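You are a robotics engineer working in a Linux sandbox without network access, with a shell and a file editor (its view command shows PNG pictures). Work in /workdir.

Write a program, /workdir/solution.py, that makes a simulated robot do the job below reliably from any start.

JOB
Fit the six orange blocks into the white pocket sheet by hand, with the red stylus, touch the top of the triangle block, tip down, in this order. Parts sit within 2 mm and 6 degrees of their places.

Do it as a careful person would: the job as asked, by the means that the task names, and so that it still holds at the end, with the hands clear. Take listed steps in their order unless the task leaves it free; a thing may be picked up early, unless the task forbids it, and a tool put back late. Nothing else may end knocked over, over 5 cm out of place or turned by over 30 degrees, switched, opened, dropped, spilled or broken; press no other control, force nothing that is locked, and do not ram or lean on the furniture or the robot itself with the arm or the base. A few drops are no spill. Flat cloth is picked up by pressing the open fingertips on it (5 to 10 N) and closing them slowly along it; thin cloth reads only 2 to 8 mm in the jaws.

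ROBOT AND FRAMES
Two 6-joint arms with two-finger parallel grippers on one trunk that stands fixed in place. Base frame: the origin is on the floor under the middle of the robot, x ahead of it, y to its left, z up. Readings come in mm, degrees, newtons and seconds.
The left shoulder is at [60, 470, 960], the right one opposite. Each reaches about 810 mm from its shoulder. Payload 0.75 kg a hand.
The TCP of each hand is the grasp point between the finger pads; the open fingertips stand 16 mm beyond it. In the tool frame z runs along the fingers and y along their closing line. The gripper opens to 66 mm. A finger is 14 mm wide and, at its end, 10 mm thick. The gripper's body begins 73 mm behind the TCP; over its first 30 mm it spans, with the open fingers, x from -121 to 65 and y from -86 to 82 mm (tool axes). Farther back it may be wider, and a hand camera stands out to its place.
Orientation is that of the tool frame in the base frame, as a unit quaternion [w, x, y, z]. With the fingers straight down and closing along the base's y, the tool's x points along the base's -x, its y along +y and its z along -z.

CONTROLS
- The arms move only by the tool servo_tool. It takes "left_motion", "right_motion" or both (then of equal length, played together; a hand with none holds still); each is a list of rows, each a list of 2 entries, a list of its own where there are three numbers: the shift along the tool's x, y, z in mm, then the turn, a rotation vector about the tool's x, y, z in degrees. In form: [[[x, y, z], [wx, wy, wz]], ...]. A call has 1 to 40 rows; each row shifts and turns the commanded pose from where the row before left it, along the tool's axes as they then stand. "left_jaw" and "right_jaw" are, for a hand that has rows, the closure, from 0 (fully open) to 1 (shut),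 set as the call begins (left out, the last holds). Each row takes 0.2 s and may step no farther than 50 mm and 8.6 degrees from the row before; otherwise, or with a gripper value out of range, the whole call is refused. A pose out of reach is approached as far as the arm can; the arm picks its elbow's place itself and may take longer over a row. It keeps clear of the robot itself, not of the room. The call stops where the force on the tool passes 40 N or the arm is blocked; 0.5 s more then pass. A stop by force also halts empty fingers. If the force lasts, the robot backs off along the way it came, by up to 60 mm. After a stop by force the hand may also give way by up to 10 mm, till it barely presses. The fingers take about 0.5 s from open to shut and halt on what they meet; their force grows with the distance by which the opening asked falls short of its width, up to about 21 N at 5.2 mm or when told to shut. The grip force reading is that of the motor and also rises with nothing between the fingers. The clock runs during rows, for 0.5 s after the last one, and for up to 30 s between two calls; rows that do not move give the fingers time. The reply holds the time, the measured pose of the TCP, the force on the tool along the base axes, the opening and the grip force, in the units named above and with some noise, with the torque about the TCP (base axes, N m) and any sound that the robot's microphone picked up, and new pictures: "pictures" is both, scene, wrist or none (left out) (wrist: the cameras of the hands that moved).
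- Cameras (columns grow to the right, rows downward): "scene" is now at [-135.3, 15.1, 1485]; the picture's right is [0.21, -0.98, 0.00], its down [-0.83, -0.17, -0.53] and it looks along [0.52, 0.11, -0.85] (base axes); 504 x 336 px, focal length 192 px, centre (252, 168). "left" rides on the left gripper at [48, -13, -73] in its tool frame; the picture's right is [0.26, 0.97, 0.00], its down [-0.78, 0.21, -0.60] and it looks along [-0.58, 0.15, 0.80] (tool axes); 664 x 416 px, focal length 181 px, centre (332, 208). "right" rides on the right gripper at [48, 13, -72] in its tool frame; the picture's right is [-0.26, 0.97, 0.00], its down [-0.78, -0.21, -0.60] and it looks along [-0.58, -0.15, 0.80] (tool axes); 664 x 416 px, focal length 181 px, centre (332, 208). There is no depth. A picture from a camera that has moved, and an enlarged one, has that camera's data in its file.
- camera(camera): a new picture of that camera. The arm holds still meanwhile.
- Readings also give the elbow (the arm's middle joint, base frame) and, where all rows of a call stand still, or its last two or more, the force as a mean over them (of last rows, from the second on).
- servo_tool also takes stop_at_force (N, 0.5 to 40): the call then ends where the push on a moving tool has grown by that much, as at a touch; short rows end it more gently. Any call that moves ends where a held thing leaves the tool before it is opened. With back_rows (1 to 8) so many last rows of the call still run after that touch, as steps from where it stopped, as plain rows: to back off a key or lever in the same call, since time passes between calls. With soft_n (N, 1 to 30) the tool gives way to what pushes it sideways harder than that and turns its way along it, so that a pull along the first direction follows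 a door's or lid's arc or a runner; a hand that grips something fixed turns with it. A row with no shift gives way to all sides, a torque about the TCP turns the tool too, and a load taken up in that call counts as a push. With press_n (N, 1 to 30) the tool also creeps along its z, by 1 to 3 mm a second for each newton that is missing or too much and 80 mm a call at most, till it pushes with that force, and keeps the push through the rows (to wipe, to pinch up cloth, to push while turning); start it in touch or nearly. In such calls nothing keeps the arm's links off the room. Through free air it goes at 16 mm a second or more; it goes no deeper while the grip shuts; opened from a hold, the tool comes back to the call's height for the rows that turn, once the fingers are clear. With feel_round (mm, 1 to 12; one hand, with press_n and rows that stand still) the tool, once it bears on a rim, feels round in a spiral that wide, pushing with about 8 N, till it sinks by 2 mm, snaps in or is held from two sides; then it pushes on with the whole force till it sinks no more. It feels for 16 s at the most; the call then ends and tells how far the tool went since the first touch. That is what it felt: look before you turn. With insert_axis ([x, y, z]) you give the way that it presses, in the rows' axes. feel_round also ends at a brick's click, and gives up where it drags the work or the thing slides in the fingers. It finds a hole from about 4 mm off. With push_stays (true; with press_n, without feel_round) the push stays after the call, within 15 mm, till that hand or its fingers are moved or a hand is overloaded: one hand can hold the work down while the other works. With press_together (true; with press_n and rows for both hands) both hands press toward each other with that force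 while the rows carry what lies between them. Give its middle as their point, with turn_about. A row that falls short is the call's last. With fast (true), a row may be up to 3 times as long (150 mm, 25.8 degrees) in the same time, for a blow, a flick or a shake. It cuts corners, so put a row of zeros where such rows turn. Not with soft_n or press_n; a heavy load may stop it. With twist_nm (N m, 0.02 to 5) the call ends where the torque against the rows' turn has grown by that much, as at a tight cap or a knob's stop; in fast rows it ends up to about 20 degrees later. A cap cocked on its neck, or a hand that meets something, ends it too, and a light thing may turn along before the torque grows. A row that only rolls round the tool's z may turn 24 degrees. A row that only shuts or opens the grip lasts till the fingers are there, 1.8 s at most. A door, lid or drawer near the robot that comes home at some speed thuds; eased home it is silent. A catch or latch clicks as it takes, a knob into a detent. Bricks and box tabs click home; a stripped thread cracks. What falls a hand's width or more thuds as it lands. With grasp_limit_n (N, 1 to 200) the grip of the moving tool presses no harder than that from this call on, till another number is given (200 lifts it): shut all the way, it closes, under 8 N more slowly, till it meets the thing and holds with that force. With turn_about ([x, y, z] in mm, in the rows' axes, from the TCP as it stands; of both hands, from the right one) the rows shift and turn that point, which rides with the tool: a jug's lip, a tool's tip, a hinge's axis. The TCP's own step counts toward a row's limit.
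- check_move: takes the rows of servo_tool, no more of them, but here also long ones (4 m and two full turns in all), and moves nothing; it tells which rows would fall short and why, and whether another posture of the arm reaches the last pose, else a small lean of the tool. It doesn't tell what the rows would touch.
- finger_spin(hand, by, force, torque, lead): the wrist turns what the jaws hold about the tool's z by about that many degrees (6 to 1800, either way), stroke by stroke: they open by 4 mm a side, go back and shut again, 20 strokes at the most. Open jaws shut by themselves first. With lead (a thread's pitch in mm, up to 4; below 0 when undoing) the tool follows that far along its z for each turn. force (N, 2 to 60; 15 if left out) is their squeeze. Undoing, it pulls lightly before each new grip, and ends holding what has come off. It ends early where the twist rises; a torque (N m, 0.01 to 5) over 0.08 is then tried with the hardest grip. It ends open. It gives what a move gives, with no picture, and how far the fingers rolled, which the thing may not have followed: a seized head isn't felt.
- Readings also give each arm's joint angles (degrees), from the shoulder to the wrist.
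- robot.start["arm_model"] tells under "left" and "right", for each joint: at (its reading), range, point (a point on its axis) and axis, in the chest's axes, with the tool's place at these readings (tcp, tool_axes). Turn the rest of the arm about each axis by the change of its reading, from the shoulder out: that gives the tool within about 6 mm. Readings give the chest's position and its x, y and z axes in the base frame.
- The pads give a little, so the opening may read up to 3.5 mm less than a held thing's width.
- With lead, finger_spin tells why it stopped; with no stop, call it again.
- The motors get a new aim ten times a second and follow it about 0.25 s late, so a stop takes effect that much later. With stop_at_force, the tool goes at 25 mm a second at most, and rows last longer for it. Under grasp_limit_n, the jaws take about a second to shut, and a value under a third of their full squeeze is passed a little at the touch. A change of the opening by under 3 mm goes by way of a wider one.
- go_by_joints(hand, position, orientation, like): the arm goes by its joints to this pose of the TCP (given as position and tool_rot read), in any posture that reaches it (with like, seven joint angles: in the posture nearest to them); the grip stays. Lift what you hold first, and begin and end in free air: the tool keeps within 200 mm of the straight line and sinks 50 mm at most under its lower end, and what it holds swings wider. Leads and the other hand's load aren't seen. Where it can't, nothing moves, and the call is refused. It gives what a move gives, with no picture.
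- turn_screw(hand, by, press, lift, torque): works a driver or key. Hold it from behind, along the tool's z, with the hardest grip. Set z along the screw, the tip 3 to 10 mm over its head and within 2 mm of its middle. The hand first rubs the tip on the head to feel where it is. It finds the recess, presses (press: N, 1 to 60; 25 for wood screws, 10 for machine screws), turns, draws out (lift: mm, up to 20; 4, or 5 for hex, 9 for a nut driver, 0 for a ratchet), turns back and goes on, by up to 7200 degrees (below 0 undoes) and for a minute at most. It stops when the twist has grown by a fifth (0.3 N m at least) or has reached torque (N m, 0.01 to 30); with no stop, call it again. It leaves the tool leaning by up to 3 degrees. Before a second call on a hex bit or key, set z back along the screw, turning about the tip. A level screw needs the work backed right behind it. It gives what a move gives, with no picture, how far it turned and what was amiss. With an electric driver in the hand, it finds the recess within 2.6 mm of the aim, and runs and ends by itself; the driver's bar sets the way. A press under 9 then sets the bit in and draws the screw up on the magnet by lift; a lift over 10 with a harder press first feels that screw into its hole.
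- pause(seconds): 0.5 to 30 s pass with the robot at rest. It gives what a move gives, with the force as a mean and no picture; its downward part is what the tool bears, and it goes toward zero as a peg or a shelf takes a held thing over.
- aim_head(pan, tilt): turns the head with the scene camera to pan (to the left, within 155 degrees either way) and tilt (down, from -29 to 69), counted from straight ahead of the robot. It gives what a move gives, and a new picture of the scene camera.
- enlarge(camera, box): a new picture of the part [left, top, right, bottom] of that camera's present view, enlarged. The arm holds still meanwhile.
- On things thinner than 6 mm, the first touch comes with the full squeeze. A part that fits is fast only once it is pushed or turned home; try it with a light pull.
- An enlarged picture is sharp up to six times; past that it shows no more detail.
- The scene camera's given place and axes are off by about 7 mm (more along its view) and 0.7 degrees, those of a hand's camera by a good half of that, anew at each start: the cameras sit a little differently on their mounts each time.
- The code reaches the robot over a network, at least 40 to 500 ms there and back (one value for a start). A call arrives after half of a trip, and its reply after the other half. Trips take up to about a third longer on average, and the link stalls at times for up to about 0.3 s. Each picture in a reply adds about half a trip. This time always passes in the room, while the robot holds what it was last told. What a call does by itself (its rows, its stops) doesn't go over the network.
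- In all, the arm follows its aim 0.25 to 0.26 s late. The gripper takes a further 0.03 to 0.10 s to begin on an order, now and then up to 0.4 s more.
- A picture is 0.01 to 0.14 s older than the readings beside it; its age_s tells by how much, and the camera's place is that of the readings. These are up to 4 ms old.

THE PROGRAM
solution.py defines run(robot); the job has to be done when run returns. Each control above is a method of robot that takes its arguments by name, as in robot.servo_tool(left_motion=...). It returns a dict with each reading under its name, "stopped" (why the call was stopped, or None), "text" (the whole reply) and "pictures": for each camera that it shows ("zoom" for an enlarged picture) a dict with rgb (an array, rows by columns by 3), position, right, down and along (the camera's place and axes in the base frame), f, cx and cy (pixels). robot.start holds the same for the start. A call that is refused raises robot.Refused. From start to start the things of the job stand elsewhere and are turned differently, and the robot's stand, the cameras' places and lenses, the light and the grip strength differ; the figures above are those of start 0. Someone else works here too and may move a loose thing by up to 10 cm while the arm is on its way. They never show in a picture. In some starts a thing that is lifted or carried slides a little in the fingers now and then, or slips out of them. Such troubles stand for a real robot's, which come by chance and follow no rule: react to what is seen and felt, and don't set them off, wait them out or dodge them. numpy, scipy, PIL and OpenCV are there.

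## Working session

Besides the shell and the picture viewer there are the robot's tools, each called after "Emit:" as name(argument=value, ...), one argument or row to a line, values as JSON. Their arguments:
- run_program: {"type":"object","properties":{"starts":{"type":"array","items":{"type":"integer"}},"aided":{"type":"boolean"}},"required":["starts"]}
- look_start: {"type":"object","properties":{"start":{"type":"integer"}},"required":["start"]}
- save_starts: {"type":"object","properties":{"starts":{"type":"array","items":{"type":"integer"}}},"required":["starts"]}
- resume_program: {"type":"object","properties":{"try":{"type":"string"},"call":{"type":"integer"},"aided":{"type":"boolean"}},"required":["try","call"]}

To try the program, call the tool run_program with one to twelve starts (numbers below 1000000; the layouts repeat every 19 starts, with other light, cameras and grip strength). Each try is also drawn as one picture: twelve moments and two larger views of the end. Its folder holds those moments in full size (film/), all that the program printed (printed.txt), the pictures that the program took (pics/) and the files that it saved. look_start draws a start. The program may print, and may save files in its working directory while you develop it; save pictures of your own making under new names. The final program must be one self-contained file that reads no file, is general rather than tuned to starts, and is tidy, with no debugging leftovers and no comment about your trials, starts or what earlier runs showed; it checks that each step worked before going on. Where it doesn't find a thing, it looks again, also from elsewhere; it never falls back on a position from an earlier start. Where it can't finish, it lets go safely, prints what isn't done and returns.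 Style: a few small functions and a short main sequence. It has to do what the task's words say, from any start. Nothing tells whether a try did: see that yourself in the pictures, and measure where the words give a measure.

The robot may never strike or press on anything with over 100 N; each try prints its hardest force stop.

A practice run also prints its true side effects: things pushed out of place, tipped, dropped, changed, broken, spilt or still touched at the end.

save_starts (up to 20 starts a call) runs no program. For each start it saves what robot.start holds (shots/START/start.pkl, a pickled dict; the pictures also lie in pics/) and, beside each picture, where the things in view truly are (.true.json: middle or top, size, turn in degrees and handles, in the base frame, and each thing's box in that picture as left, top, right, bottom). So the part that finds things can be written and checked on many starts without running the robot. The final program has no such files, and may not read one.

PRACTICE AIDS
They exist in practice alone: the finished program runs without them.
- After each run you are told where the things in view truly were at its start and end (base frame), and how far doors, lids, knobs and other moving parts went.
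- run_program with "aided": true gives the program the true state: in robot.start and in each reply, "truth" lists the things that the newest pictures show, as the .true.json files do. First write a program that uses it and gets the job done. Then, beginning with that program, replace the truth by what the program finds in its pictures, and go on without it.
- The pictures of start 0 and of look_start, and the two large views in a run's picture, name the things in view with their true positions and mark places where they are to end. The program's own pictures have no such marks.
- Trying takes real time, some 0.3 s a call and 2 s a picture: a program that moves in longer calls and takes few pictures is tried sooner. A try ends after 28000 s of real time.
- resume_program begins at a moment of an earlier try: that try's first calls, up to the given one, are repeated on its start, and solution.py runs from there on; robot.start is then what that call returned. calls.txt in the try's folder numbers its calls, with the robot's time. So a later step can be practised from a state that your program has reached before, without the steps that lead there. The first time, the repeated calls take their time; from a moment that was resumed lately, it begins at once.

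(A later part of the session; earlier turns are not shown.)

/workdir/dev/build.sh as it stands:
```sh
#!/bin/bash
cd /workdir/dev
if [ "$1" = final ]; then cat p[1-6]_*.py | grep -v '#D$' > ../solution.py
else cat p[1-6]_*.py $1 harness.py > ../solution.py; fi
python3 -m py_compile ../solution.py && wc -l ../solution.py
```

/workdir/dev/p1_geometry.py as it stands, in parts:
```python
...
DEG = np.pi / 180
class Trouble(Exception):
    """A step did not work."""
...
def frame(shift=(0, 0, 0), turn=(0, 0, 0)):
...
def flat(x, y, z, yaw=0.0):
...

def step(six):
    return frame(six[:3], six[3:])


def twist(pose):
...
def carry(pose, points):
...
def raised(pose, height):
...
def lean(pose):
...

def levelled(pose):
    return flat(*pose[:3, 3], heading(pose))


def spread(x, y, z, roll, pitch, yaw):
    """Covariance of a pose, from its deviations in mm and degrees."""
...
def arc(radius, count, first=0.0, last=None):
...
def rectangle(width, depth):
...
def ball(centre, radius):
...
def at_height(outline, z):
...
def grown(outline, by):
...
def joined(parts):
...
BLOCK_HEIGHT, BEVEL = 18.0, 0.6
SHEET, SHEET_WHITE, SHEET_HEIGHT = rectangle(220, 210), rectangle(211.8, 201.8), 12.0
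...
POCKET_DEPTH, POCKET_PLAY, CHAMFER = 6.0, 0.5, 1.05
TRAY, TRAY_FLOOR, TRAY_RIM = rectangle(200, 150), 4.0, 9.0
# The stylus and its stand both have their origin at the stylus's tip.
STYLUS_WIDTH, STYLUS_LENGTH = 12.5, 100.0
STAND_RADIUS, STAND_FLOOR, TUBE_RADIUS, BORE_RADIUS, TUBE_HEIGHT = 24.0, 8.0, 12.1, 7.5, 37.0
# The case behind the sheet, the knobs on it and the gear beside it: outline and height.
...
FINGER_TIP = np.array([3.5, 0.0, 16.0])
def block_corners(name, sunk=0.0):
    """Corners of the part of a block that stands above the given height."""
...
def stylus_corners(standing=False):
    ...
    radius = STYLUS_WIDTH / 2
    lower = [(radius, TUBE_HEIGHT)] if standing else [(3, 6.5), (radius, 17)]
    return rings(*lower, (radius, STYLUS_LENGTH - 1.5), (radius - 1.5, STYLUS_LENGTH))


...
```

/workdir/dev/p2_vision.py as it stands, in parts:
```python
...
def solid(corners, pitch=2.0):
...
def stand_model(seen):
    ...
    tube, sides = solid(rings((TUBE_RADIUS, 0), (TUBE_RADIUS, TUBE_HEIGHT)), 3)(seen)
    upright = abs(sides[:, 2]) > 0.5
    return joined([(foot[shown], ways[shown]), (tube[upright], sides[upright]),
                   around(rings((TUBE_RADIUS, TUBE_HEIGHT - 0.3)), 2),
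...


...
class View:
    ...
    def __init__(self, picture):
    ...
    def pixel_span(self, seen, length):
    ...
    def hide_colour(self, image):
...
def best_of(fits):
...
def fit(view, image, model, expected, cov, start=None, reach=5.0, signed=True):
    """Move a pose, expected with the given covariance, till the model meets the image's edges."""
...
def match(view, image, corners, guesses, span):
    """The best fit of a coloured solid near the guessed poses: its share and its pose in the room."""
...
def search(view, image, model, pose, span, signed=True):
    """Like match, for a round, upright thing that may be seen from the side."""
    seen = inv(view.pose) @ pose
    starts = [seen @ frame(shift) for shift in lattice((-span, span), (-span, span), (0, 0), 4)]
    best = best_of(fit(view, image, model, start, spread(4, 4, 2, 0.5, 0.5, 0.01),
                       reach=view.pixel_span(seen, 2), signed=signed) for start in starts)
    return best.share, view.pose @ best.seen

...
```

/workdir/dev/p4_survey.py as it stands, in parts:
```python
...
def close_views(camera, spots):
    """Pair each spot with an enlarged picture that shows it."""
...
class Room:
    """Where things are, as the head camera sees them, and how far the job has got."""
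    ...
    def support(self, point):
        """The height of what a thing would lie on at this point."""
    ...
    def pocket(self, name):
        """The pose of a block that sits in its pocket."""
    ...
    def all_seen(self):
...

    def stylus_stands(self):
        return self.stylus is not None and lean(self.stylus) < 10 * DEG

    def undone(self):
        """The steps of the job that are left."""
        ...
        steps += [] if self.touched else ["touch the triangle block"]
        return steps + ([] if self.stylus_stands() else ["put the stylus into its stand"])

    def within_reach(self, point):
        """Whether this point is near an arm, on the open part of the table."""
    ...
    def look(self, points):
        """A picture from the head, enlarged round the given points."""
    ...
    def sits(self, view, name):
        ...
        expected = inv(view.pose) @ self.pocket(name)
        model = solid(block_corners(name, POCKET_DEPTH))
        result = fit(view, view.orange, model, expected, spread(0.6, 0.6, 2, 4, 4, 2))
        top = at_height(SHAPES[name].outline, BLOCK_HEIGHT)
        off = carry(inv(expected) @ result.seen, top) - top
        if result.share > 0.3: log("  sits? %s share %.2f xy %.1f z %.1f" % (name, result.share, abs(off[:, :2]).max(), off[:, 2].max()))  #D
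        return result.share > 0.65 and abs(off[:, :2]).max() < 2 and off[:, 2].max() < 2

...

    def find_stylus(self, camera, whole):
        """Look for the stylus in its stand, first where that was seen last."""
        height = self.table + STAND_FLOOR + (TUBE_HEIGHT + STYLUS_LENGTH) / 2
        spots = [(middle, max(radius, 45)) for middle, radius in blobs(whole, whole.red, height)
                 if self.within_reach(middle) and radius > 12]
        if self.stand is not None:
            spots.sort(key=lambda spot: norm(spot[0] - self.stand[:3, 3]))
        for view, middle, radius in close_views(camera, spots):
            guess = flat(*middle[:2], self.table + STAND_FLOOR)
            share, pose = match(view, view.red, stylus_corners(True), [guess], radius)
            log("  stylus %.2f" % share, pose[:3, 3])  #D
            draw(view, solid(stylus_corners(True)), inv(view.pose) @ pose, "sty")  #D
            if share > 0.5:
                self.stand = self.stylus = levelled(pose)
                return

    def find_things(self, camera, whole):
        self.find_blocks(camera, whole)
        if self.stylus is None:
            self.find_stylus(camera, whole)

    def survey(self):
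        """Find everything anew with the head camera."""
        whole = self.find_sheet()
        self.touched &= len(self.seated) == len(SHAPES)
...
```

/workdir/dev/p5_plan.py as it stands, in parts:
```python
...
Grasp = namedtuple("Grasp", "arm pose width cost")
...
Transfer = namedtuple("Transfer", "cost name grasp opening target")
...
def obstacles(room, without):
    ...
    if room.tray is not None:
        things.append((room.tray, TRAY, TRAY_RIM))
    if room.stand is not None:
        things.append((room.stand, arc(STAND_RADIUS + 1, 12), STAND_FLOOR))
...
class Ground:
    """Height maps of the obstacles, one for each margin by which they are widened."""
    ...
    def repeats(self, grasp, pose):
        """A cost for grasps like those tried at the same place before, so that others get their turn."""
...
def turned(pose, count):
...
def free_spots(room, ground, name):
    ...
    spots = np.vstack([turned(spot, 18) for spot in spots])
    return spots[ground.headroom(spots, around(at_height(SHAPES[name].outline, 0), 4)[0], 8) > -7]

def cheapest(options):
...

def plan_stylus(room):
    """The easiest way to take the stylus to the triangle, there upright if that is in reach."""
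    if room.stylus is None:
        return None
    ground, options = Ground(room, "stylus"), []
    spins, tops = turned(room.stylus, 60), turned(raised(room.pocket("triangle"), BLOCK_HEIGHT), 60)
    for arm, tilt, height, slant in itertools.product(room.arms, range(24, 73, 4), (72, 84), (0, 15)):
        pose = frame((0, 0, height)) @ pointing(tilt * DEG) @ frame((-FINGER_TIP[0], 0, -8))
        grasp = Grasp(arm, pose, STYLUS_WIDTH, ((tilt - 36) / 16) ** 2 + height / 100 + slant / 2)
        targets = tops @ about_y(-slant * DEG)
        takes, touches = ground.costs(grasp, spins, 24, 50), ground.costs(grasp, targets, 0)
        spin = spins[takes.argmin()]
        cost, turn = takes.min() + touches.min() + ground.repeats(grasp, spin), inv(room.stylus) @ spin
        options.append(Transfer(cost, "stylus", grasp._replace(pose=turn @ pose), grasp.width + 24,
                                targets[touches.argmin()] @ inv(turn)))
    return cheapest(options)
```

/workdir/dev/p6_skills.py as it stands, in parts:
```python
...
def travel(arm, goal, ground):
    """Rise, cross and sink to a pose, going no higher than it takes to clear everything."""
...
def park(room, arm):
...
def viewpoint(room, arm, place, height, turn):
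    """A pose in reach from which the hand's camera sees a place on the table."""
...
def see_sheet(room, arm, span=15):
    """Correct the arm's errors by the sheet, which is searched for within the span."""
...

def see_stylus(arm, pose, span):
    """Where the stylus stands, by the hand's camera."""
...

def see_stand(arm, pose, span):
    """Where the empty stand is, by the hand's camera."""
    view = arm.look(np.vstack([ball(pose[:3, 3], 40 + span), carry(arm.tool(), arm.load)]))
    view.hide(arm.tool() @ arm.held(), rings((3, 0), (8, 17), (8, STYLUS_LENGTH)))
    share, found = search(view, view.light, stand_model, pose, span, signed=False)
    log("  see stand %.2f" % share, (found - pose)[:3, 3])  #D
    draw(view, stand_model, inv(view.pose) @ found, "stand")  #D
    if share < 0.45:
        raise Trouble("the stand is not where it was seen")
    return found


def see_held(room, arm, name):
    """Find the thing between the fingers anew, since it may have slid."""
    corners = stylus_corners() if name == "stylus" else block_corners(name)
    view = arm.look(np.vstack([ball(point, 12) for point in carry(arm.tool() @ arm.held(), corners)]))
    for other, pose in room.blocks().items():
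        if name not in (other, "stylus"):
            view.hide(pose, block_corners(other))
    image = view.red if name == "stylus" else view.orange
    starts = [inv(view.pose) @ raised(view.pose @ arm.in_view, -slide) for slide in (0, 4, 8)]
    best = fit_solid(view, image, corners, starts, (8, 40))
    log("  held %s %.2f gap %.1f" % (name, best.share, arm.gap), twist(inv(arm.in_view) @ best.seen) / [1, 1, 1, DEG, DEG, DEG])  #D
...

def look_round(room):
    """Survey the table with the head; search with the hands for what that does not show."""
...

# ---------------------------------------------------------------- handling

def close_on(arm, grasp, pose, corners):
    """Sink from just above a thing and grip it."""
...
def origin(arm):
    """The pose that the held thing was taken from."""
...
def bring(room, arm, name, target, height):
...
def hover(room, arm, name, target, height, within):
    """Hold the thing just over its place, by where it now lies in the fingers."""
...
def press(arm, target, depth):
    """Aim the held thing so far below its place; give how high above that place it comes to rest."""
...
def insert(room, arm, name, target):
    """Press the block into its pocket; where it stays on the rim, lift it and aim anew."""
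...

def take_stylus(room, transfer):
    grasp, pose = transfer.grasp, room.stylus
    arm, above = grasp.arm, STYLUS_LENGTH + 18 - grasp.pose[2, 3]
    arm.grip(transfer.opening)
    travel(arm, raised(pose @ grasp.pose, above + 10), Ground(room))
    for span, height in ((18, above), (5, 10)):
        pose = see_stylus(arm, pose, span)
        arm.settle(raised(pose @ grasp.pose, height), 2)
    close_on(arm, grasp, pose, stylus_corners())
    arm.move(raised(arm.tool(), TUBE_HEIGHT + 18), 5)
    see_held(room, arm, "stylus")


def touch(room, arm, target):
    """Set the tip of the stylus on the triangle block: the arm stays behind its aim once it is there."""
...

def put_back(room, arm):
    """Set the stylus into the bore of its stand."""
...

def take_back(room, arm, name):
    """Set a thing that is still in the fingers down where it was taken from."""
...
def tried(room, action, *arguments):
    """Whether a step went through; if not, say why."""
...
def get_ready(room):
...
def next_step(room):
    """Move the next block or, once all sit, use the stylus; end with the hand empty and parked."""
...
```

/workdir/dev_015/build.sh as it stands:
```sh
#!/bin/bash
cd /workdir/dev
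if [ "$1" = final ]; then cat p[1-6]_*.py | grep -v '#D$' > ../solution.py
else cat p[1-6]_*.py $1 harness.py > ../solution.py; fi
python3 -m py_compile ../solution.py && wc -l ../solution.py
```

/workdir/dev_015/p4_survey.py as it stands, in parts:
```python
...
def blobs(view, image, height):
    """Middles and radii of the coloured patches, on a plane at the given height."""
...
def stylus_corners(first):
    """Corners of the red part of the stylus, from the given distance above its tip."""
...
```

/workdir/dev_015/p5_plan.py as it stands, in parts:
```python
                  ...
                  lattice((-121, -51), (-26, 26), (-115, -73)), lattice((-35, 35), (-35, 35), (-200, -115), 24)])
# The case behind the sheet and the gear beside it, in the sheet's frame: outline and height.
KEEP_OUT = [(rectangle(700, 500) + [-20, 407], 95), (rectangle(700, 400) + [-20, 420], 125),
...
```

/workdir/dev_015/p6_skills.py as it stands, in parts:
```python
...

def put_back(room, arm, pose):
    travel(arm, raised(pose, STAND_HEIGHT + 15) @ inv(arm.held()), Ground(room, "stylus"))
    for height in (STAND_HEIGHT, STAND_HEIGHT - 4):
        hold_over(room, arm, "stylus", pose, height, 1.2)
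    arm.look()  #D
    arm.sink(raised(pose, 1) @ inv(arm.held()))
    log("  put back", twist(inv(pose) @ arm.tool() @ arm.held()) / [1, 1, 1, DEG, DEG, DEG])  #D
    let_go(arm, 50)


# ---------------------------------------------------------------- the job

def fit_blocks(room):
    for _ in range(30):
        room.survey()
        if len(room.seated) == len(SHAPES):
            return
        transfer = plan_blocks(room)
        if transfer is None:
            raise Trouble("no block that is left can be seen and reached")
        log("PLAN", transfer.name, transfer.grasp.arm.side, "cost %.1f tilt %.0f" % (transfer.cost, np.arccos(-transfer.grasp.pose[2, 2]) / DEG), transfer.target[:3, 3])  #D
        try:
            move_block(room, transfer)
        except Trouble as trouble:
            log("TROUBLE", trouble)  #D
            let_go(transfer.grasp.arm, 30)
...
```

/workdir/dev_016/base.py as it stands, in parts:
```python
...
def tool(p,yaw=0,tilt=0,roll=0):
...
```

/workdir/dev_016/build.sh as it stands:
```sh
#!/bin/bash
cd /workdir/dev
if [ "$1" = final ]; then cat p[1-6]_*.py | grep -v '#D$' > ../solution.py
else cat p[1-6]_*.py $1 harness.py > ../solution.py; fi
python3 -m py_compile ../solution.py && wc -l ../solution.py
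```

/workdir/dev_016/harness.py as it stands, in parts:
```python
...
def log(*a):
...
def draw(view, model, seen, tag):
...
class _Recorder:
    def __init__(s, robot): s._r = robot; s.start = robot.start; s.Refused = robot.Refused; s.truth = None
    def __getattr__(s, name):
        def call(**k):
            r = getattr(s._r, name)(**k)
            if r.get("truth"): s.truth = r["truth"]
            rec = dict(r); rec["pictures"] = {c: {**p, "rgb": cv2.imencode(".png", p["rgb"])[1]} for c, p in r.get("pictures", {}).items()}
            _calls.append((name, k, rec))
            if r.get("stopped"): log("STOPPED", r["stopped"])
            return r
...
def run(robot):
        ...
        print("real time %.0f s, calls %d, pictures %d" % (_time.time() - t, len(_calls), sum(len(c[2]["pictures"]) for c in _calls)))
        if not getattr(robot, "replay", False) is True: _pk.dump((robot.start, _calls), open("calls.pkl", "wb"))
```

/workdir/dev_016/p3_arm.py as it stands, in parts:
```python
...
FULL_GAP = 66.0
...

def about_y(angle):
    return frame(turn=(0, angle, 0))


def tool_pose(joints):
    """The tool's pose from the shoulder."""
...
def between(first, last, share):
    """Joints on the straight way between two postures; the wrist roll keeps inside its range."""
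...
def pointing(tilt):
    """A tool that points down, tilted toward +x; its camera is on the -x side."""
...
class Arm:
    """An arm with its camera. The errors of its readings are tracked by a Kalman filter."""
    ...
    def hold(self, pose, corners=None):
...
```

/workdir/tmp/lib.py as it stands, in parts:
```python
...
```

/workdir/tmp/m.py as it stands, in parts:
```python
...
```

```bash
cd /workdir && cat > tmp/sub.py <<'EOF'
def sub(f,a,b):
    import glob
    f=glob.glob('/workdir/dev/%s*'%f)[0];s=open(f).read();assert s.count(a)==1,(f,a,s.count(a));open(f,'w').write(s.replace(a,b))
EOF
cd tmp && python3 - <<'EOF'
from sub import sub
sub('p4','''        model = solid(block_corners(name, POCKET_DEPTH))
        result = fit(view, view.orange, model, expected, spread(0.6, 0.6, 2, 4, 4, 2))
''','''        model = solid(block_corners(name, POCKET_DEPTH - CHAMFER - POCKET_PLAY))
        result = best_of(fit(view, view.orange, model, expected, spread(0.6, 0.6, 2, 4, 4, 2),
                             expected @ flat(0, 0, z)) for z in (0, 4))
''')
sub('p4','result.share > 0.65 and abs(off','result.share > 0.7 and abs(off')
sub('harness','''    def __init__(s, robot): s._r = robot; s.start = robot.start; s.Refused = robot.Refused; s.truth = None
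''','''    def __init__(s, robot):
        s._r = robot; s.start = robot.start; s.Refused = robot.Refused; s.truth = None
        if s.start["time_s"] > 1 and not getattr(robot, "replay", False) is True:
            base = _pk.load(open("/workdir/runs/017_start2/calls.pkl", "rb"))[0]
            s.start = {"arm_model": base["arm_model"], **s.start, **robot.pause(seconds=0.5)}
            s.start["pictures"] = {c: robot.camera(camera=c)["pictures"][c] for c in ("scene", "left", "right")}
        global _start; _start = s.start
''')
sub('harness','_pk.dump((robot.start, _calls)','_pk.dump((_start, _calls)')
EOF
cd .. ; cat > dev/t_drop.py <<'EOF'

# practice only: let the stylus fall once, to see how it comes to lie
_touch = touch
_drops = [1]
def touch(room, arm, target):
    if _drops:
        _drops.pop()
        bring(room, arm, "stylus", target, 25)
        arm.settle(raised(target, 9) @ inv(arm.held()), 3)
        arm.grip(30); arm.grip(0)
        raise Trouble("let fall for practice")
    _touch(room, arm, target)
def run(robot):
    room = Room(robot, [Arm(robot, side) for side in ("left", "right")])
    get_ready(room); next_step(room); room.survey()
    room.look(carry(room.sheet, at_height(grown(SHEET, 90), 0)))
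EOF
dev/build.sh t_drop.py; python3 - <<'EOF'
import pickle,glob
for r in ('017_start2','017_start14','017_start18','016_start9'):
    s=pickle.load(open('/workdir/runs/%s/calls.pkl'%r,'rb'))[0];print(r,s['chest position'],s['arm_model']['left']['point'][1],s['arm_model']['right']['point'][1])
EOF
grep -h "PLAN stylus" runs/017*/log.txt; sed -n '332,337p' runs/017_start14/calls.txt
```

```text
1367 ../solution.py
017_start2 [0.1, -0.0, 960.0] [60.0, 470.0, 0.0] [60.0, -470.0, 0.0]
017_start14 [-0.2, 0.2, 960.0] [60.0, 470.0, 0.0] [60.0, -470.0, 0.0]
017_start18 [0.0, -0.0, 960.1] [60.0, 470.0, 0.0] [60.0, -470.0, 0.0]
016_start9 [0.1, 0.0, 960.0] [60.0, 470.0, 0.0] [60.0, -470.0, 0.0]
[336] PLAN stylus right cost 1.7 tilt 36 [490.52  43.82 778.22]
[326] PLAN stylus left cost 12.9 tilt 64 [542.23 136.65 779.18]
[320] PLAN stylus right cost 3.8 tilt 48 [530.17  91.14 778.58]
[376] PLAN stylus right cost 2.3 tilt 40 [495.08  94.25 769.5 ]
332 592.7 s servo_tool
333 593.6 s go_by_joints
334 594.9 s aim_head
335 595.3 s enlarge
336 596.3 s enlarge
337 599.1 s servo_tool
```

Emit:
resume_program(
  try="017_start14",
  call=333,
)

```text
start 14: the program ran to its end; ended at 691 s after 63 calls; force stops 0; side effects: none; picture: runs/018_start14/film.png
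truly, at the start (base frame, mm): square block middle [465.0, -195.0, 763.0], turned -84.0 degrees; triangle block middle [409.0, -221.0, 763.0], turned -83.0 degrees; semicircle block middle [332.0, -100.0, 759.0], turned 91.0 degrees; pentagon block middle [436.0, -129.0, 763.0], turned 33.0 degrees; diamond block middle [334.0, -185.0, 759.0], turned 96.0 degrees; trapezoid block middle [547.0, -306.0, 759.0], turned -171.0 degrees; red stylus middle [563.0, -204.0, 808.0], turned -88.0 degrees; pocket sheet middle [455.0, 45.0, 756.0], turned -90.0 degrees; carrying handle middle [619.0, 15.0, 789.0], turned to -0.0 degrees (shut 0.0, open 90.0); left latch lever middle [621.0, 175.0, 822.0], turned to -0.0 degrees (shut 0.0, open 110.0); block tray middle [430.0, -195.0, 754.0], turned -90.0 degrees; left latch loop middle [621.0, 175.0, 809.0], turned to 0.0 degrees (shut 0.0, open 170.0); right latch lever middle [621.0, -145.0, 822.0], turned to -0.0 degrees (shut 0.0, open 110.0); power switch middle [623.0, -223.0, 805.0], turned to 12.0 degrees (shut -12.0, open 12.0); stylus stand middle [563.0, -204.0, 772.0], turned -88.0 degrees; stop button rim middle [689.0, -246.0, 854.0], turned to -0.0 degrees (shut 0.0, open 50.0)
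truly, at the end (base frame, mm): square block middle [418.0, 114.0, 765.0], turned 147.0 degrees; triangle block middle [485.0, 47.0, 765.0], turned 54.0 degrees; semicircle block middle [491.0, -26.0, 765.0], turned -128.0 degrees; pentagon block middle [415.0, -25.0, 765.0], turned 73.0 degrees; diamond block middle [489.0, 115.0, 765.0], turned 142.0 degrees; trapezoid block middle [418.0, 45.0, 765.0], turned -62.0 degrees; red stylus middle [566.0, -201.0, 808.0], turned -91.0 degrees; block tray middle [425.0, -196.0, 754.0], turned -88.0 degrees
truly, parts that move: carrying handle turns from 0 (shut) to 90 (open) degrees: -0 at the start, -0 to -0 on the way, -0 at the end; left latch lever turns from 0 (shut) to 110 (open) degrees: -0 at the start, -0 to -0 on the way, -0 at the end; left latch loop turns from 0 (shut) to 170 (open) degrees: 0 at the start, 0 to 0 on the way, 0 at the end; right latch lever turns from 0 (shut) to 110 (open) degrees: -0 at the start, -0 to -0 on the way, -0 at the end; power switch turns from -12 (shut) to 12 (open) degrees: 12 at the start, 12 to 12 on the way, 12 at the end; stop button rim turns from 0 (shut) to 50 (open) degrees: -0 at the start, -0 to -0 on the way, -0 at the end; emergency stop button slides from 0 (shut) to 4 (open) mm: -0 at the start, -0 to -0 on the way, -0 at the end; capture key slides from 0 (shut) to 3 (open) mm: -0 at the start, -0 to -0 on the way, -0 at the end
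Trouble: let fall for practice
real time 176 s, calls 59, pictures 22
```

```bash
cd /workdir && grep -v "calib\|sits" runs/018_start14/log.txt | cut -c1-140 | tail -32; ls runs/018_start14
```

```text
[6] sheet share 1.00
[6]   tray 1.65 [ 427.32 -196.06  754.15]
[7]   stylus 0.79 [ 564.46 -203.75  762.31]
[7] survey: sheet [455.28  43.78 766.15] -90.13 seated ['diamond', 'pentagon', 'semicircle', 'square', 'trapezoid', 'triangle'] loose []
[22] errors [-0.52  0.02 -0.1   2.8  -0.31 -2.11] [-2.46 -5.31  1.93  5.31  2.42  6.87] [-0.16  0.34 -0.02]
[31] errors [ 0.4  -0.61  0.05 -0.16 -1.36  3.31] [-7.15 -6.52 -5.58 -1.02  1.44  3.56] [ 0.09 -0.21  0.27]
[31] PLAN stylus right cost 1.6 tilt 32 [491.28  43.7  778.15]
[35]   see stylus 0.84 [-4.96 -0.89 -2.69] [-1.36 -0.53 -0.  ]
[36]    settle 1.51 1.03 [-0.02  0.03 -0.12  0.07 -0.25  0.  ]
[37]   see stylus 0.76 [-1.04  0.55  0.89] [-0.1  -0.27  0.  ]
[38]    settle 1.09 0.97 [-0.05  0.06 -0.33  0.53  0.24 -0.63]
[39]   sunk [-1.25  0.14 -1.2 ]
[40]   gripped gap 11.7 of 12.5 [-0.97  0.84 -0.78]
[42]   held stylus 0.80 gap 11.7 [ 3.25  2.96 -0.55  0.22  0.05  0.09]
[44]    settle 2.26 1.49 [ 0.06  0.33 -0.82 -0.1   0.21 -0.17]
[46] TROUBLE let fall for practice
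[48]    settle 2.50 2.44 [-0.03 -0.02 -0.27  0.44 -0.25 -0.35]
[49]    settle 1.48 0.94 [-0.06  0.07 -0.33 -0.32  0.31  0.17]
[50]   pressed 1 [ 4.45  2.99  8.01  0.3  -0.89  0.07]
[57] sheet share 1.00
[57]   tray 1.64 [ 427.34 -196.05  754.15]
[58]   stylus 0.74 [ 565.16 -203.53  761.59]
[58] survey: sheet [455.31  43.74 766.15] -90.13 seated ['diamond', 'pentagon', 'semicircle', 'square', 'trapezoid', 'triangle'] loose []
calls.pkl
calls.txt
film
film.png
log.txt
pics
printed.txt
solution.py
```

```bash
cd /workdir && timeout 300 python3 dev/replay.py 018_start14 > tmp/r.txt; tail -1 tmp/r.txt; python3 tmp/g.py 018_start14 2 800 7 35 37 42; cp tmp/a.png tmp/raw.png; python3 tmp/m.py 2 800 007 035 037 042; python3 -c "
import cv2,numpy as np
a=cv2.imread('/workdir/tmp/a.png');b=cv2.imread('/workdir/tmp/raw.png')
cv2.imwrite('/workdir/tmp/a.png',np.vstack([np.hstack([x[r*504:(r+1)*504,c*800+200:c*800+600] for r in (0,1) for c in (0,1)]) for x in (a,b)]))"
```

```text
real time 11 s, calls 59, pictures 22
```

View /workdir/tmp/a.png

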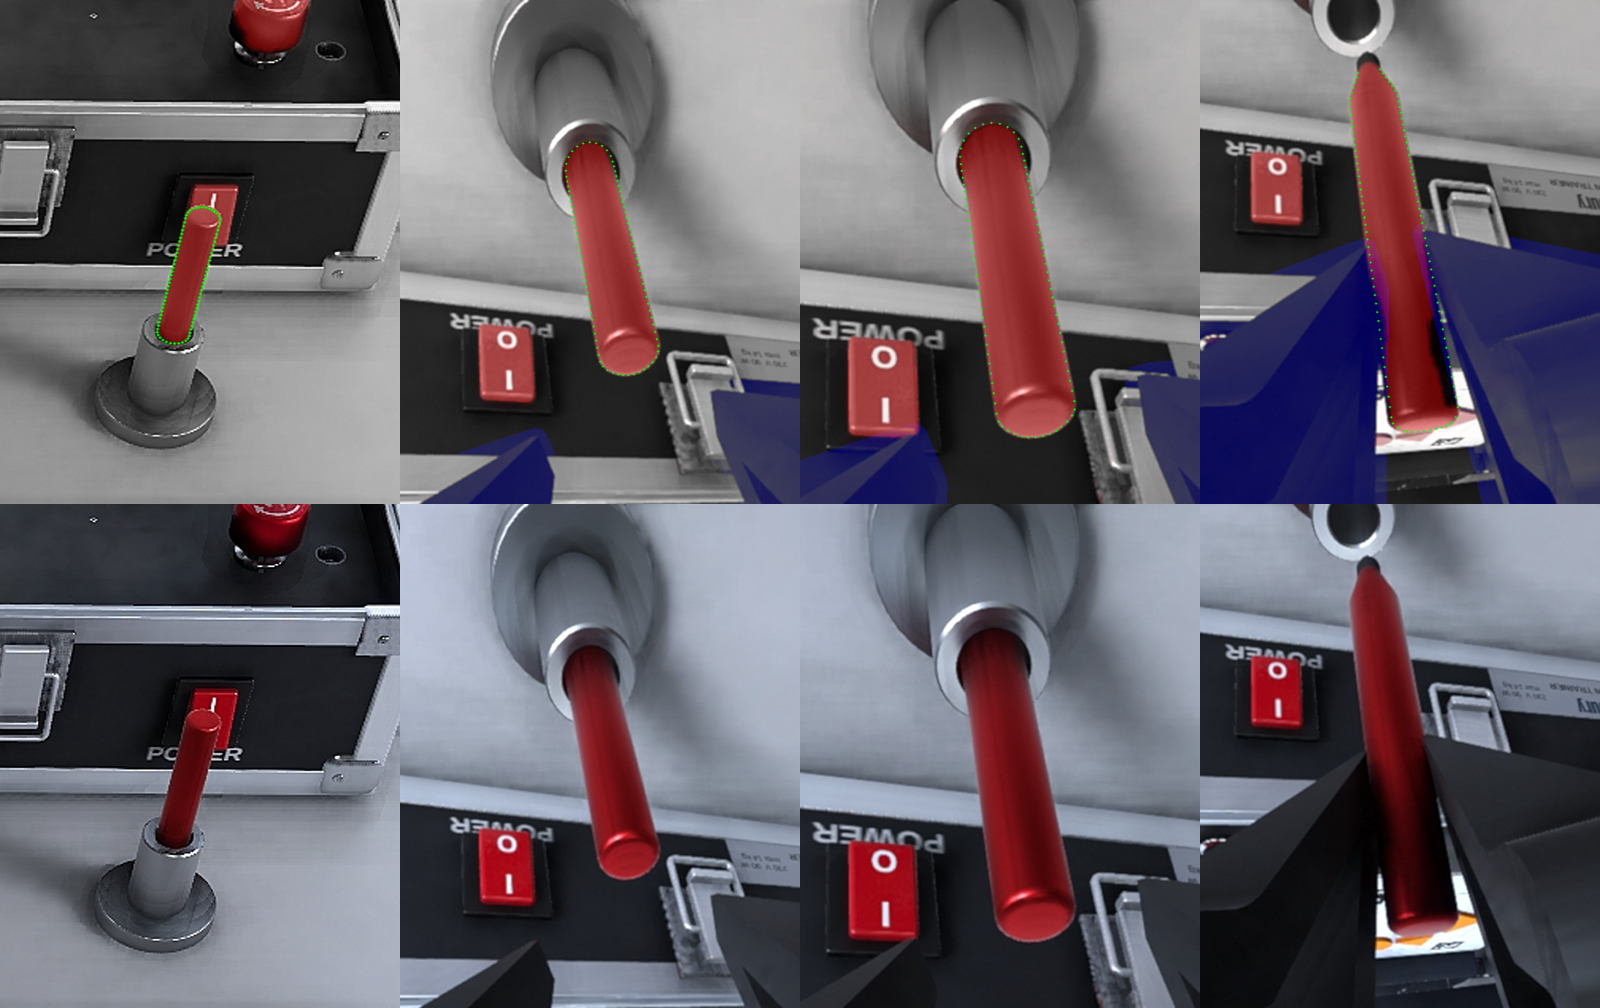

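```bash
cd /workdir/tmp && python3 - <<'EOF'
from sub import sub
sub('p1','''# The case behind the sheet''','''# The stylus as it lies, in a level frame on the ground below its middle.
LYING = frame((-STYLUS_LENGTH / 2, 0, STYLUS_WIDTH / 2), (0, np.pi / 2, 0))
# The case behind the sheet''')
sub('p1','''TRAY, TRAY_FLOOR, TRAY_RIM = rectangle(200, 150), 4.0, 9.0
''','''TRAY, TRAY_FLOOR, TRAY_RIM = rectangle(200, 150), 4.0, 9.0
TRAY_SIDES = [rectangle(200, 8) + [0, 71 * side] for side in (-1, 1)]
TRAY_SIDES += [rectangle(8, 150) + [96 * side, 0] for side in (-1, 1)]
''')
sub('p1','lower = [(radius, TUBE_HEIGHT)] if standing','lower = [(radius, TUBE_HEIGHT - 2)] if standing')
sub('p1','''def levelled(pose):''','''def upright(pose):
    return pose is not None and lean(pose) < 10 * DEG


def levelled(pose):''')
sub('p2','''    upright = abs(sides[:, 2]) > 0.5
    return joined([(foot[shown], ways[shown]), (tube[upright], sides[upright]),''','''    steep = abs(sides[:, 2]) > 0.5
    return joined([(foot[shown], ways[shown]), (tube[steep], sides[steep]),''')
sub('p2','''    """Like match, for a round, upright thing that may be seen from the side."""
    seen = inv(view.pose) @ pose
    starts = [seen @ frame(shift) for shift in lattice((-span, span), (-span, span), (0, 0), 4)]
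    best = best_of(fit(view, image, model, start, spread(4, 4, 2, 0.5, 0.5, 0.01),
                       reach=view.pixel_span(seen, 2), signed=signed) for start in starts)
''','''    """Like match, for a round thing that may be seen from the side."""
    shifts = lattice((-span, span), (-span, span), (0, 0), 4)
    starts = [inv(view.pose) @ frame(shift) @ pose for shift in shifts]
    tilt = 0.5 if upright(pose) else 4
    best = best_of(fit(view, image, model, start, spread(4, 4, 2, tilt, tilt, 0.01),
                       reach=view.pixel_span(start, 2), signed=signed) for start in starts)
''')
sub('p4','''    def stylus_stands(self):
        return self.stylus is not None and lean(self.stylus) < 10 * DEG

''','')
sub('p4','[] if self.stylus_stands() else','[] if upright(self.stylus) else')
s=open('/workdir/dev/p4_survey.py').read();a=s.index('    def find_stylus');b=s.index('    def find_things')
s=s[:a]+'''    def find_stylus(self, camera, whole):
        """Look for the stylus in its stand or lying about, first near where the stand was seen."""
        spots = [(middle, max(radius, 45)) for middle, radius in blobs(whole, whole.red, self.table + 45)
                 if self.within_reach(middle) and radius > 12]
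        if self.stand is not None:
            spots.sort(key=lambda spot: norm(spot[0] - self.stand[:3, 3]))
        for view, middle, radius in close_views(camera, spots):
            guess = flat(*middle[:2], self.table + STAND_FLOOR)
            share, pose = match(view, view.red, stylus_corners(True), [guess], radius)
            if share < 0.85 and self.stand is not None:
                guesses = [flat(*middle[:2], self.support(middle) + abs(slope), yaw * DEG) @ about_y(slope * DEG)
                           for yaw in range(0, 360, 6) for slope in (-12, 0, 12)]
                lying, base = match(view, view.red, carry(LYING, stylus_corners()), guesses, radius)
                log("  standing %.2f lying %.2f" % (share, lying))  #D
                share, pose = (lying, base @ LYING) if lying > share else (share, pose)
            log("  stylus %.2f" % share, pose[:3, 3], pose[:3, 2])  #D
            draw(view, solid(stylus_corners(upright(pose))), inv(view.pose) @ pose, "sty")  #D
            if share > 0.5:
                self.stylus = pose
                if upright(pose):
                    self.stand = self.stylus = levelled(pose)
                return

'''+s[b:];open('/workdir/dev/p4_survey.py','w').write(s)
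sub('p3','''def about_y(angle):
    return frame(turn=(0, angle, 0))


''','')
sub('p1','''def step(six):''','''def about_y(angle):
    return frame(turn=(0, angle, 0))


def step(six):''')
sub('p5','''        things.append((room.tray, TRAY, TRAY_RIM))
''','''        things += [(room.tray, TRAY, TRAY_FLOOR)] + [(room.tray, side, TRAY_RIM) for side in TRAY_SIDES]
''')
sub('p5','''4)[0], 8) > -7]''','''4)[0], 8) > -2]''')
s=open('/workdir/dev/p5_plan.py').read();a=s.index('def plan_stylus')
s=s[:a]+'''def plan_stylus(room):
    """The easiest way to take the stylus to the triangle, there upright if that is in reach, and back."""
    if room.stylus is None:
        return None
    ground, options = Ground(room, "stylus"), []
    spins, tops = turned(room.stylus, 60), turned(raised(room.pocket("triangle"), BLOCK_HEIGHT), 60)
    depth, spare = (8, 24) if upright(room.stylus) else (3, 9)
    for arm, tilt, height, slant in itertools.product(room.arms, range(24, 93, 4), (60, 72, 84), (0, 15)):
        pose = frame((0, 0, height)) @ pointing(tilt * DEG) @ frame([0, 0, depth] - FINGER_TIP)
        grasp = Grasp(arm, pose, STYLUS_WIDTH, ((tilt - 36) / 24) ** 2 + abs(height - 74) / 30 + slant / 3)
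        targets = tops @ about_y(-slant * DEG)
        takes, touches = ground.costs(grasp, spins, spare, 50), ground.costs(grasp, targets, 0)
        spin = spins[takes.argmin()]
        cost = takes.min() + touches.min() + at_stand(room, ground, grasp)[0] + ground.repeats(grasp, spin)
        turn = inv(room.stylus) @ spin
        options.append(Transfer(cost, "stylus", grasp._replace(pose=turn @ pose), grasp.width + spare,
                                targets[touches.argmin()] @ inv(turn)))
    return cheapest(options)


def at_stand(room, ground, grasp):
    """The cost of setting the stylus into its stand with this grasp, and its pose there."""
    spins = turned(room.stand, 60)
    costs = ground.costs(grasp, spins, 10, 50)
    return costs.min(), spins[costs.argmin()]
''';open('/workdir/dev/p5_plan.py','w').write(s)
s=open('/workdir/dev/p6_skills.py').read()
a=s.index('def see_stylus');b=s.index('def see_held')
s=s[:a]+'''def see_stand(arm, pose, span):
    """Where the stand is, by the hand's camera; if that does not make it out, the expected pose."""
    view = arm.look(np.vstack([ball(pose[:3, 3], 40 + span), ball(arm.tool()[:3, 3], 5)]))
    view.hide_colour(view.red)
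    share, found = search(view, view.light, stand_model, pose, span, signed=False)
    log("  see stand %.2f" % share, (found - pose)[:3, 3])  #D
    draw(view, stand_model, inv(view.pose) @ found, "stand")  #D
    return found if share > 0.55 else pose


def see_stylus(arm, pose, span):
    """Where the stylus stands or lies, by the hand's camera."""
    view = arm.look(np.vstack([ball(end, 15 + span) for end in carry(pose, [(0, 0, 10), (0, 0, 95)])]))
    share, found = search(view, view.red, solid(stylus_corners(upright(pose))), pose, span)
    log("  see stylus %.2f" % share, (found - pose)[:3, 3], twist(inv(pose) @ found)[3:] / DEG)  #D
    draw(view, solid(stylus_corners(upright(pose))), inv(view.pose) @ found, "sty")  #D
    if share < 0.55:
        raise Trouble("the stylus is not where it was seen")
    return found


'''+s[b:]
a=s.index('def look_round');b=s.index('# ---------------------------------------------------------------- handling')
s=s[:a]+'''def look_out(room, place, height):
    """Search round a place with the camera of the nearer hand."""
    log("LOOKOUT", place)  #D
    arm = min(room.arms, key=lambda arm: norm(arm.shoulder - place))
    arm.grip(FULL_GAP)
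    travel(arm, viewpoint(room, arm, place, height, 0), Ground(room))
    see_sheet(room, arm, 30)
    room.find_things(arm, arm.look())
    park(room, arm)


def look_round(room):
    """Survey the table with the head; look with the hands for what that does not show well."""
    room.survey()
    if room.stylus is not None and not upright(room.stylus):
        middle, room.stylus = carry(room.stylus, [0, 0, STYLUS_LENGTH / 2]), None
        tried(room, look_out, room, middle, 150)
    for y in (-100, 100, -350, 350):
        if not room.all_seen():
            tried(room, look_out, room, np.array([400, y, room.table]), 220)


'''+s[b:]
a=s.index('def take_stylus');b=s.index('def touch(')
s=s[:a]+'''def take_stylus(room, transfer):
    grasp, arm, pose = transfer.grasp, transfer.grasp.arm, room.stylus
    arm.grip(transfer.opening)
    travel(arm, raised(pose @ grasp.pose, 60), Ground(room))
    for span, height, within in ((18, 50, 3), (5, 12, 1.5)):
        pose = see_stylus(arm, pose, span)
        arm.settle(raised(pose @ grasp.pose, height), within)
    close_on(arm, grasp, pose, stylus_corners())
    arm.move(raised(arm.tool(), TUBE_HEIGHT + 18), 5)
    see_held(room, arm, "stylus")
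    arm.origin = arm.origin[0], arm.held()


'''+s[b:]
a=s.index('def put_back');b=s.index('def take_back')
s=s[:a]+'''def put_back(room, arm, pose):
    """Set the stylus into the bore of its stand; where it stays on the rim, lift it and aim anew."""
    bring(room, arm, "stylus", pose, TUBE_HEIGHT + 25)
    pose = see_stand(arm, pose, 8)
    hover(room, arm, "stylus", pose, TUBE_HEIGHT + 14, 2.5)
    for shift in [(0, 0), *arc(4, 6)]:
        target = see_stand(arm, flat(*shift, 0) @ pose, 4)
        hover(room, arm, "stylus", target, TUBE_HEIGHT + 6, 1.5)
        if press(arm, raised(target, TUBE_HEIGHT - 12), 0) < 6 and press(arm, target, 2) < 15:
            return
        arm.move(raised(target, TUBE_HEIGHT + 14) @ inv(arm.held()), 5)
    raise Trouble("the stylus does not go into its stand")


def use_stylus(room, transfer):
    arm = transfer.grasp.arm
    take_stylus(room, transfer)
    if not room.touched:
        touch(room, arm, transfer.target)
        room.touched = True
    home = origin(arm) if upright(room.stylus) else at_stand(room, Ground(room, "stylus"), transfer.grasp)[1]
    put_back(room, arm, home)


'''+s[b:]
open('/workdir/dev/p6_skills.py','w').write(s)
EOF
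cd ..; cat > dev/t_drop.py <<'EOF'

# practice only: let the stylus fall now and then, to try the recovery
_touch, _put_back = touch, put_back
_rng = np.random.default_rng(SEED)
def _fall(room, arm):
    arm.grip(40); room.robot.pause(seconds=3)
    arm.hold(None)
    raise Trouble("let fall for practice")
def touch(room, arm, target):
    kind = DROPS.pop(0) if DROPS else None
    if kind == "over":
        bring(room, arm, "stylus", target, 25)
        arm.settle(flat(*_rng.normal(size=2) * 3, _rng.uniform(8, 22)) @ target @ inv(arm.held()), 3)
        _fall(room, arm)
    if kind == "way":
        arm.move(arm.tool(between(arm.joints, arm.posture(raised(target, 50) @ inv(arm.held())), _rng.uniform(.25, .8))))
        _fall(room, arm)
    _touch(room, arm, target)
def put_back(room, arm, pose):
    _put_back(room, arm, pose)
    if DROPS: room.touched = False
EOF
cat > dev/mk_drop.sh <<'EOF'
#!/bin/bash
# mk_drop.sh SEED 'python list of drops' [file]
cd /workdir/dev; (echo; echo "SEED, DROPS = $1, $2"; cat ${3:-t_drop.py}) > t_tmp.py; ./build.sh t_tmp.py
EOF
chmod +x dev/mk_drop.sh; dev/mk_drop.sh 1 '["over",None,"way",None,"over",None,"way",None,"over",None]'; python3 tmp/t5.py 2>&1 | tail -3
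```

```text
1404 ../solution.py
[0]   stylus 0.98 [ 465.48 -108.48  764.55] [-0.  0.  1.]
[0] survey: sheet [353.81 104.59 768.3 ] -89.88 seated [] loose ['diamond', 'pentagon', 'semicircle', 'square', 'trapezoid', 'triangle']
(np.float64(0.17916466512325913), 'pentagon') (np.float64(0.5485440754959207), 'stylus') ['fit the square block', 'fit the diamond block', 'fit the trapezoid block', 'fit the semicircle block', 'fit the pentagon block', 'fit the triangle block', 'touch the triangle block']
```

Emit:
resume_program(
  try="017_start14",
  call=333,
)

```text
start 14: the program ran to its end; ended at 692 s after 60 calls; force stops 0; side effects: none; picture: runs/019_start14/film.png
truly, at the start (base frame, mm): square block middle [465.0, -195.0, 763.0], turned -84.0 degrees; triangle block middle [409.0, -221.0, 763.0], turned -83.0 degrees; semicircle block middle [332.0, -100.0, 759.0], turned 91.0 degrees; pentagon block middle [436.0, -129.0, 763.0], turned 33.0 degrees; diamond block middle [334.0, -185.0, 759.0], turned 96.0 degrees; trapezoid block middle [547.0, -306.0, 759.0], turned -171.0 degrees; red stylus middle [563.0, -204.0, 808.0], turned -88.0 degrees; pocket sheet middle [455.0, 45.0, 756.0], turned -90.0 degrees; carrying handle middle [619.0, 15.0, 789.0], turned to -0.0 degrees (shut 0.0, open 90.0); left latch lever middle [621.0, 175.0, 822.0], turned to -0.0 degrees (shut 0.0, open 110.0); block tray middle [430.0, -195.0, 754.0], turned -90.0 degrees; left latch loop middle [621.0, 175.0, 809.0], turned to 0.0 degrees (shut 0.0, open 170.0); right latch lever middle [621.0, -145.0, 822.0], turned to -0.0 degrees (shut 0.0, open 110.0); power switch middle [623.0, -223.0, 805.0], turned to 12.0 degrees (shut -12.0,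 open 12.0); stylus stand middle [563.0, -204.0, 772.0], turned -88.0 degrees; stop button rim middle [689.0, -246.0, 854.0], turned to -0.0 degrees (shut 0.0, open 50.0)
truly, at the end (base frame, mm): square block middle [418.0, 114.0, 765.0], turned 147.0 degrees; triangle block middle [485.0, 47.0, 765.0], turned 54.0 degrees; semicircle block middle [491.0, -26.0, 765.0], turned -128.0 degrees; pentagon block middle [415.0, -25.0, 765.0], turned 73.0 degrees; diamond block middle [489.0, 115.0, 765.0], turned 142.0 degrees; trapezoid block middle [418.0, 45.0, 765.0], turned -62.0 degrees; red stylus middle [619.0, 14.0, 757.0], turned 4.0 degrees; block tray middle [425.0, -196.0, 754.0], turned -88.0 degrees
truly, parts that move: carrying handle turns from 0 (shut) to 90 (open) degrees: -0 at the start, -0 to -0 on the way, -0 at the end; left latch lever turns from 0 (shut) to 110 (open) degrees: -0 at the start, -0 to -0 on the way, -0 at the end; left latch loop turns from 0 (shut) to 170 (open) degrees: 0 at the start, 0 to 0 on the way, 0 at the end; right latch lever turns from 0 (shut) to 110 (open) degrees: -0 at the start, -0 to -0 on the way, -0 at the end; power switch turns from -12 (shut) to 12 (open) degrees: 12 at the start, 12 to 12 on the way, 12 at the end; stop button rim turns from 0 (shut) to 50 (open) degrees: -0 at the start, -0 to -0 on the way, -0 at the end; right latch loop turns from 0 (shut) to 170 (open) degrees: 0 at the start, 0 to 0 on the way, 0 at the end; emergency stop button slides from 0 (shut) to 4 (open) mm: -0 at the start, -0 to -0 on the way, -0 at the end
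Trouble: let fall for practice
Stopped: nothing that is left can be seen and reached
Not done: touch the triangle block, put the stylus into its stand
real time 171 s, calls 56, pictures 23
```

```bash
cd /workdir && grep -v "calib\|sits" runs/019_start14/log.txt | cut -c1-140 | tail -22; python3 - <<'EOF'
import sys;sys.path.insert(0,'/workdir/tmp')
from lib import *
c=load('019_start14')[1];print([i+1 for i,x in enumerate(c) if x[2]['pictures']][-7:])
EOF
python3 tmp/g.py 019_start14 2 700 $(python3 -c "
import pickle;c=pickle.load(open('/workdir/runs/019_start14/calls.pkl','rb'))[1];print(*[i+1 for i,x in enumerate(c) if x[2]['pictures']][-4:])")
```

```text
[27]   tray 1.65 [ 427.35 -196.07  754.14]
[28]   standing 0.78 lying 0.68
[28]   stylus 0.78 [ 566.28 -204.28  762.68] [0. 0. 1.]
[28] survey: sheet [455.32  43.73 766.14] -90.13 seated ['diamond', 'pentagon', 'semicircle', 'square', 'trapezoid', 'triangle'] loose []
[28] PLAN stylus right cost 0.3 tilt 32 [491.32  43.64 778.14]
[31]   see stylus 0.61 [-5.76 -0.62 -0.64] [-1.25 -0.46 -0.  ]
[32]    settle 1.89 0.60 [-0.05  0.12 -0.18  0.16 -0.31 -0.03]
[33]   see stylus 0.80 [ 0.74  0.92 -2.11] [-0.1  -0.57  0.  ]
[34]    settle 1.06 1.57 [ 0.06 -0.02 -0.29 -0.12  0.26 -0.  ]
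[35]   sunk [0.22 0.21 0.56]
[36]   gripped gap 12.4 of 12.5 [-0.49  1.04 -0.04]
[38]   held stylus 0.92 gap 12.4 [ 0.8   1.84  0.67  1.24 -2.25 -1.51]
[40]    settle 2.18 1.86 [ 0.11  0.3  -0.84 -0.1   0.2  -0.19]
[42] TROUBLE let fall for practice
[48] sheet share 1.00
[48]   tray 1.65 [ 427.35 -196.05  754.14]
[49]   standing 0.14 lying 0.63
[49]   stylus 0.63 [625.96 -36.64 760.21] [-0.08  1.    0.  ]
[49] survey: sheet [455.31  43.73 766.14] -90.13 seated ['diamond', 'pentagon', 'semicircle', 'square', 'trapezoid', 'triangle'] loose []
[49] LOOKOUT [621.88  13.19 760.21]
[54]   standing 0.08 lying 0.59
[54]   stylus 0.59 [626.24 -37.19 758.59] [-0.08  1.    0.  ]
[38, 47, 48, 49, 52, 53, 54]
```

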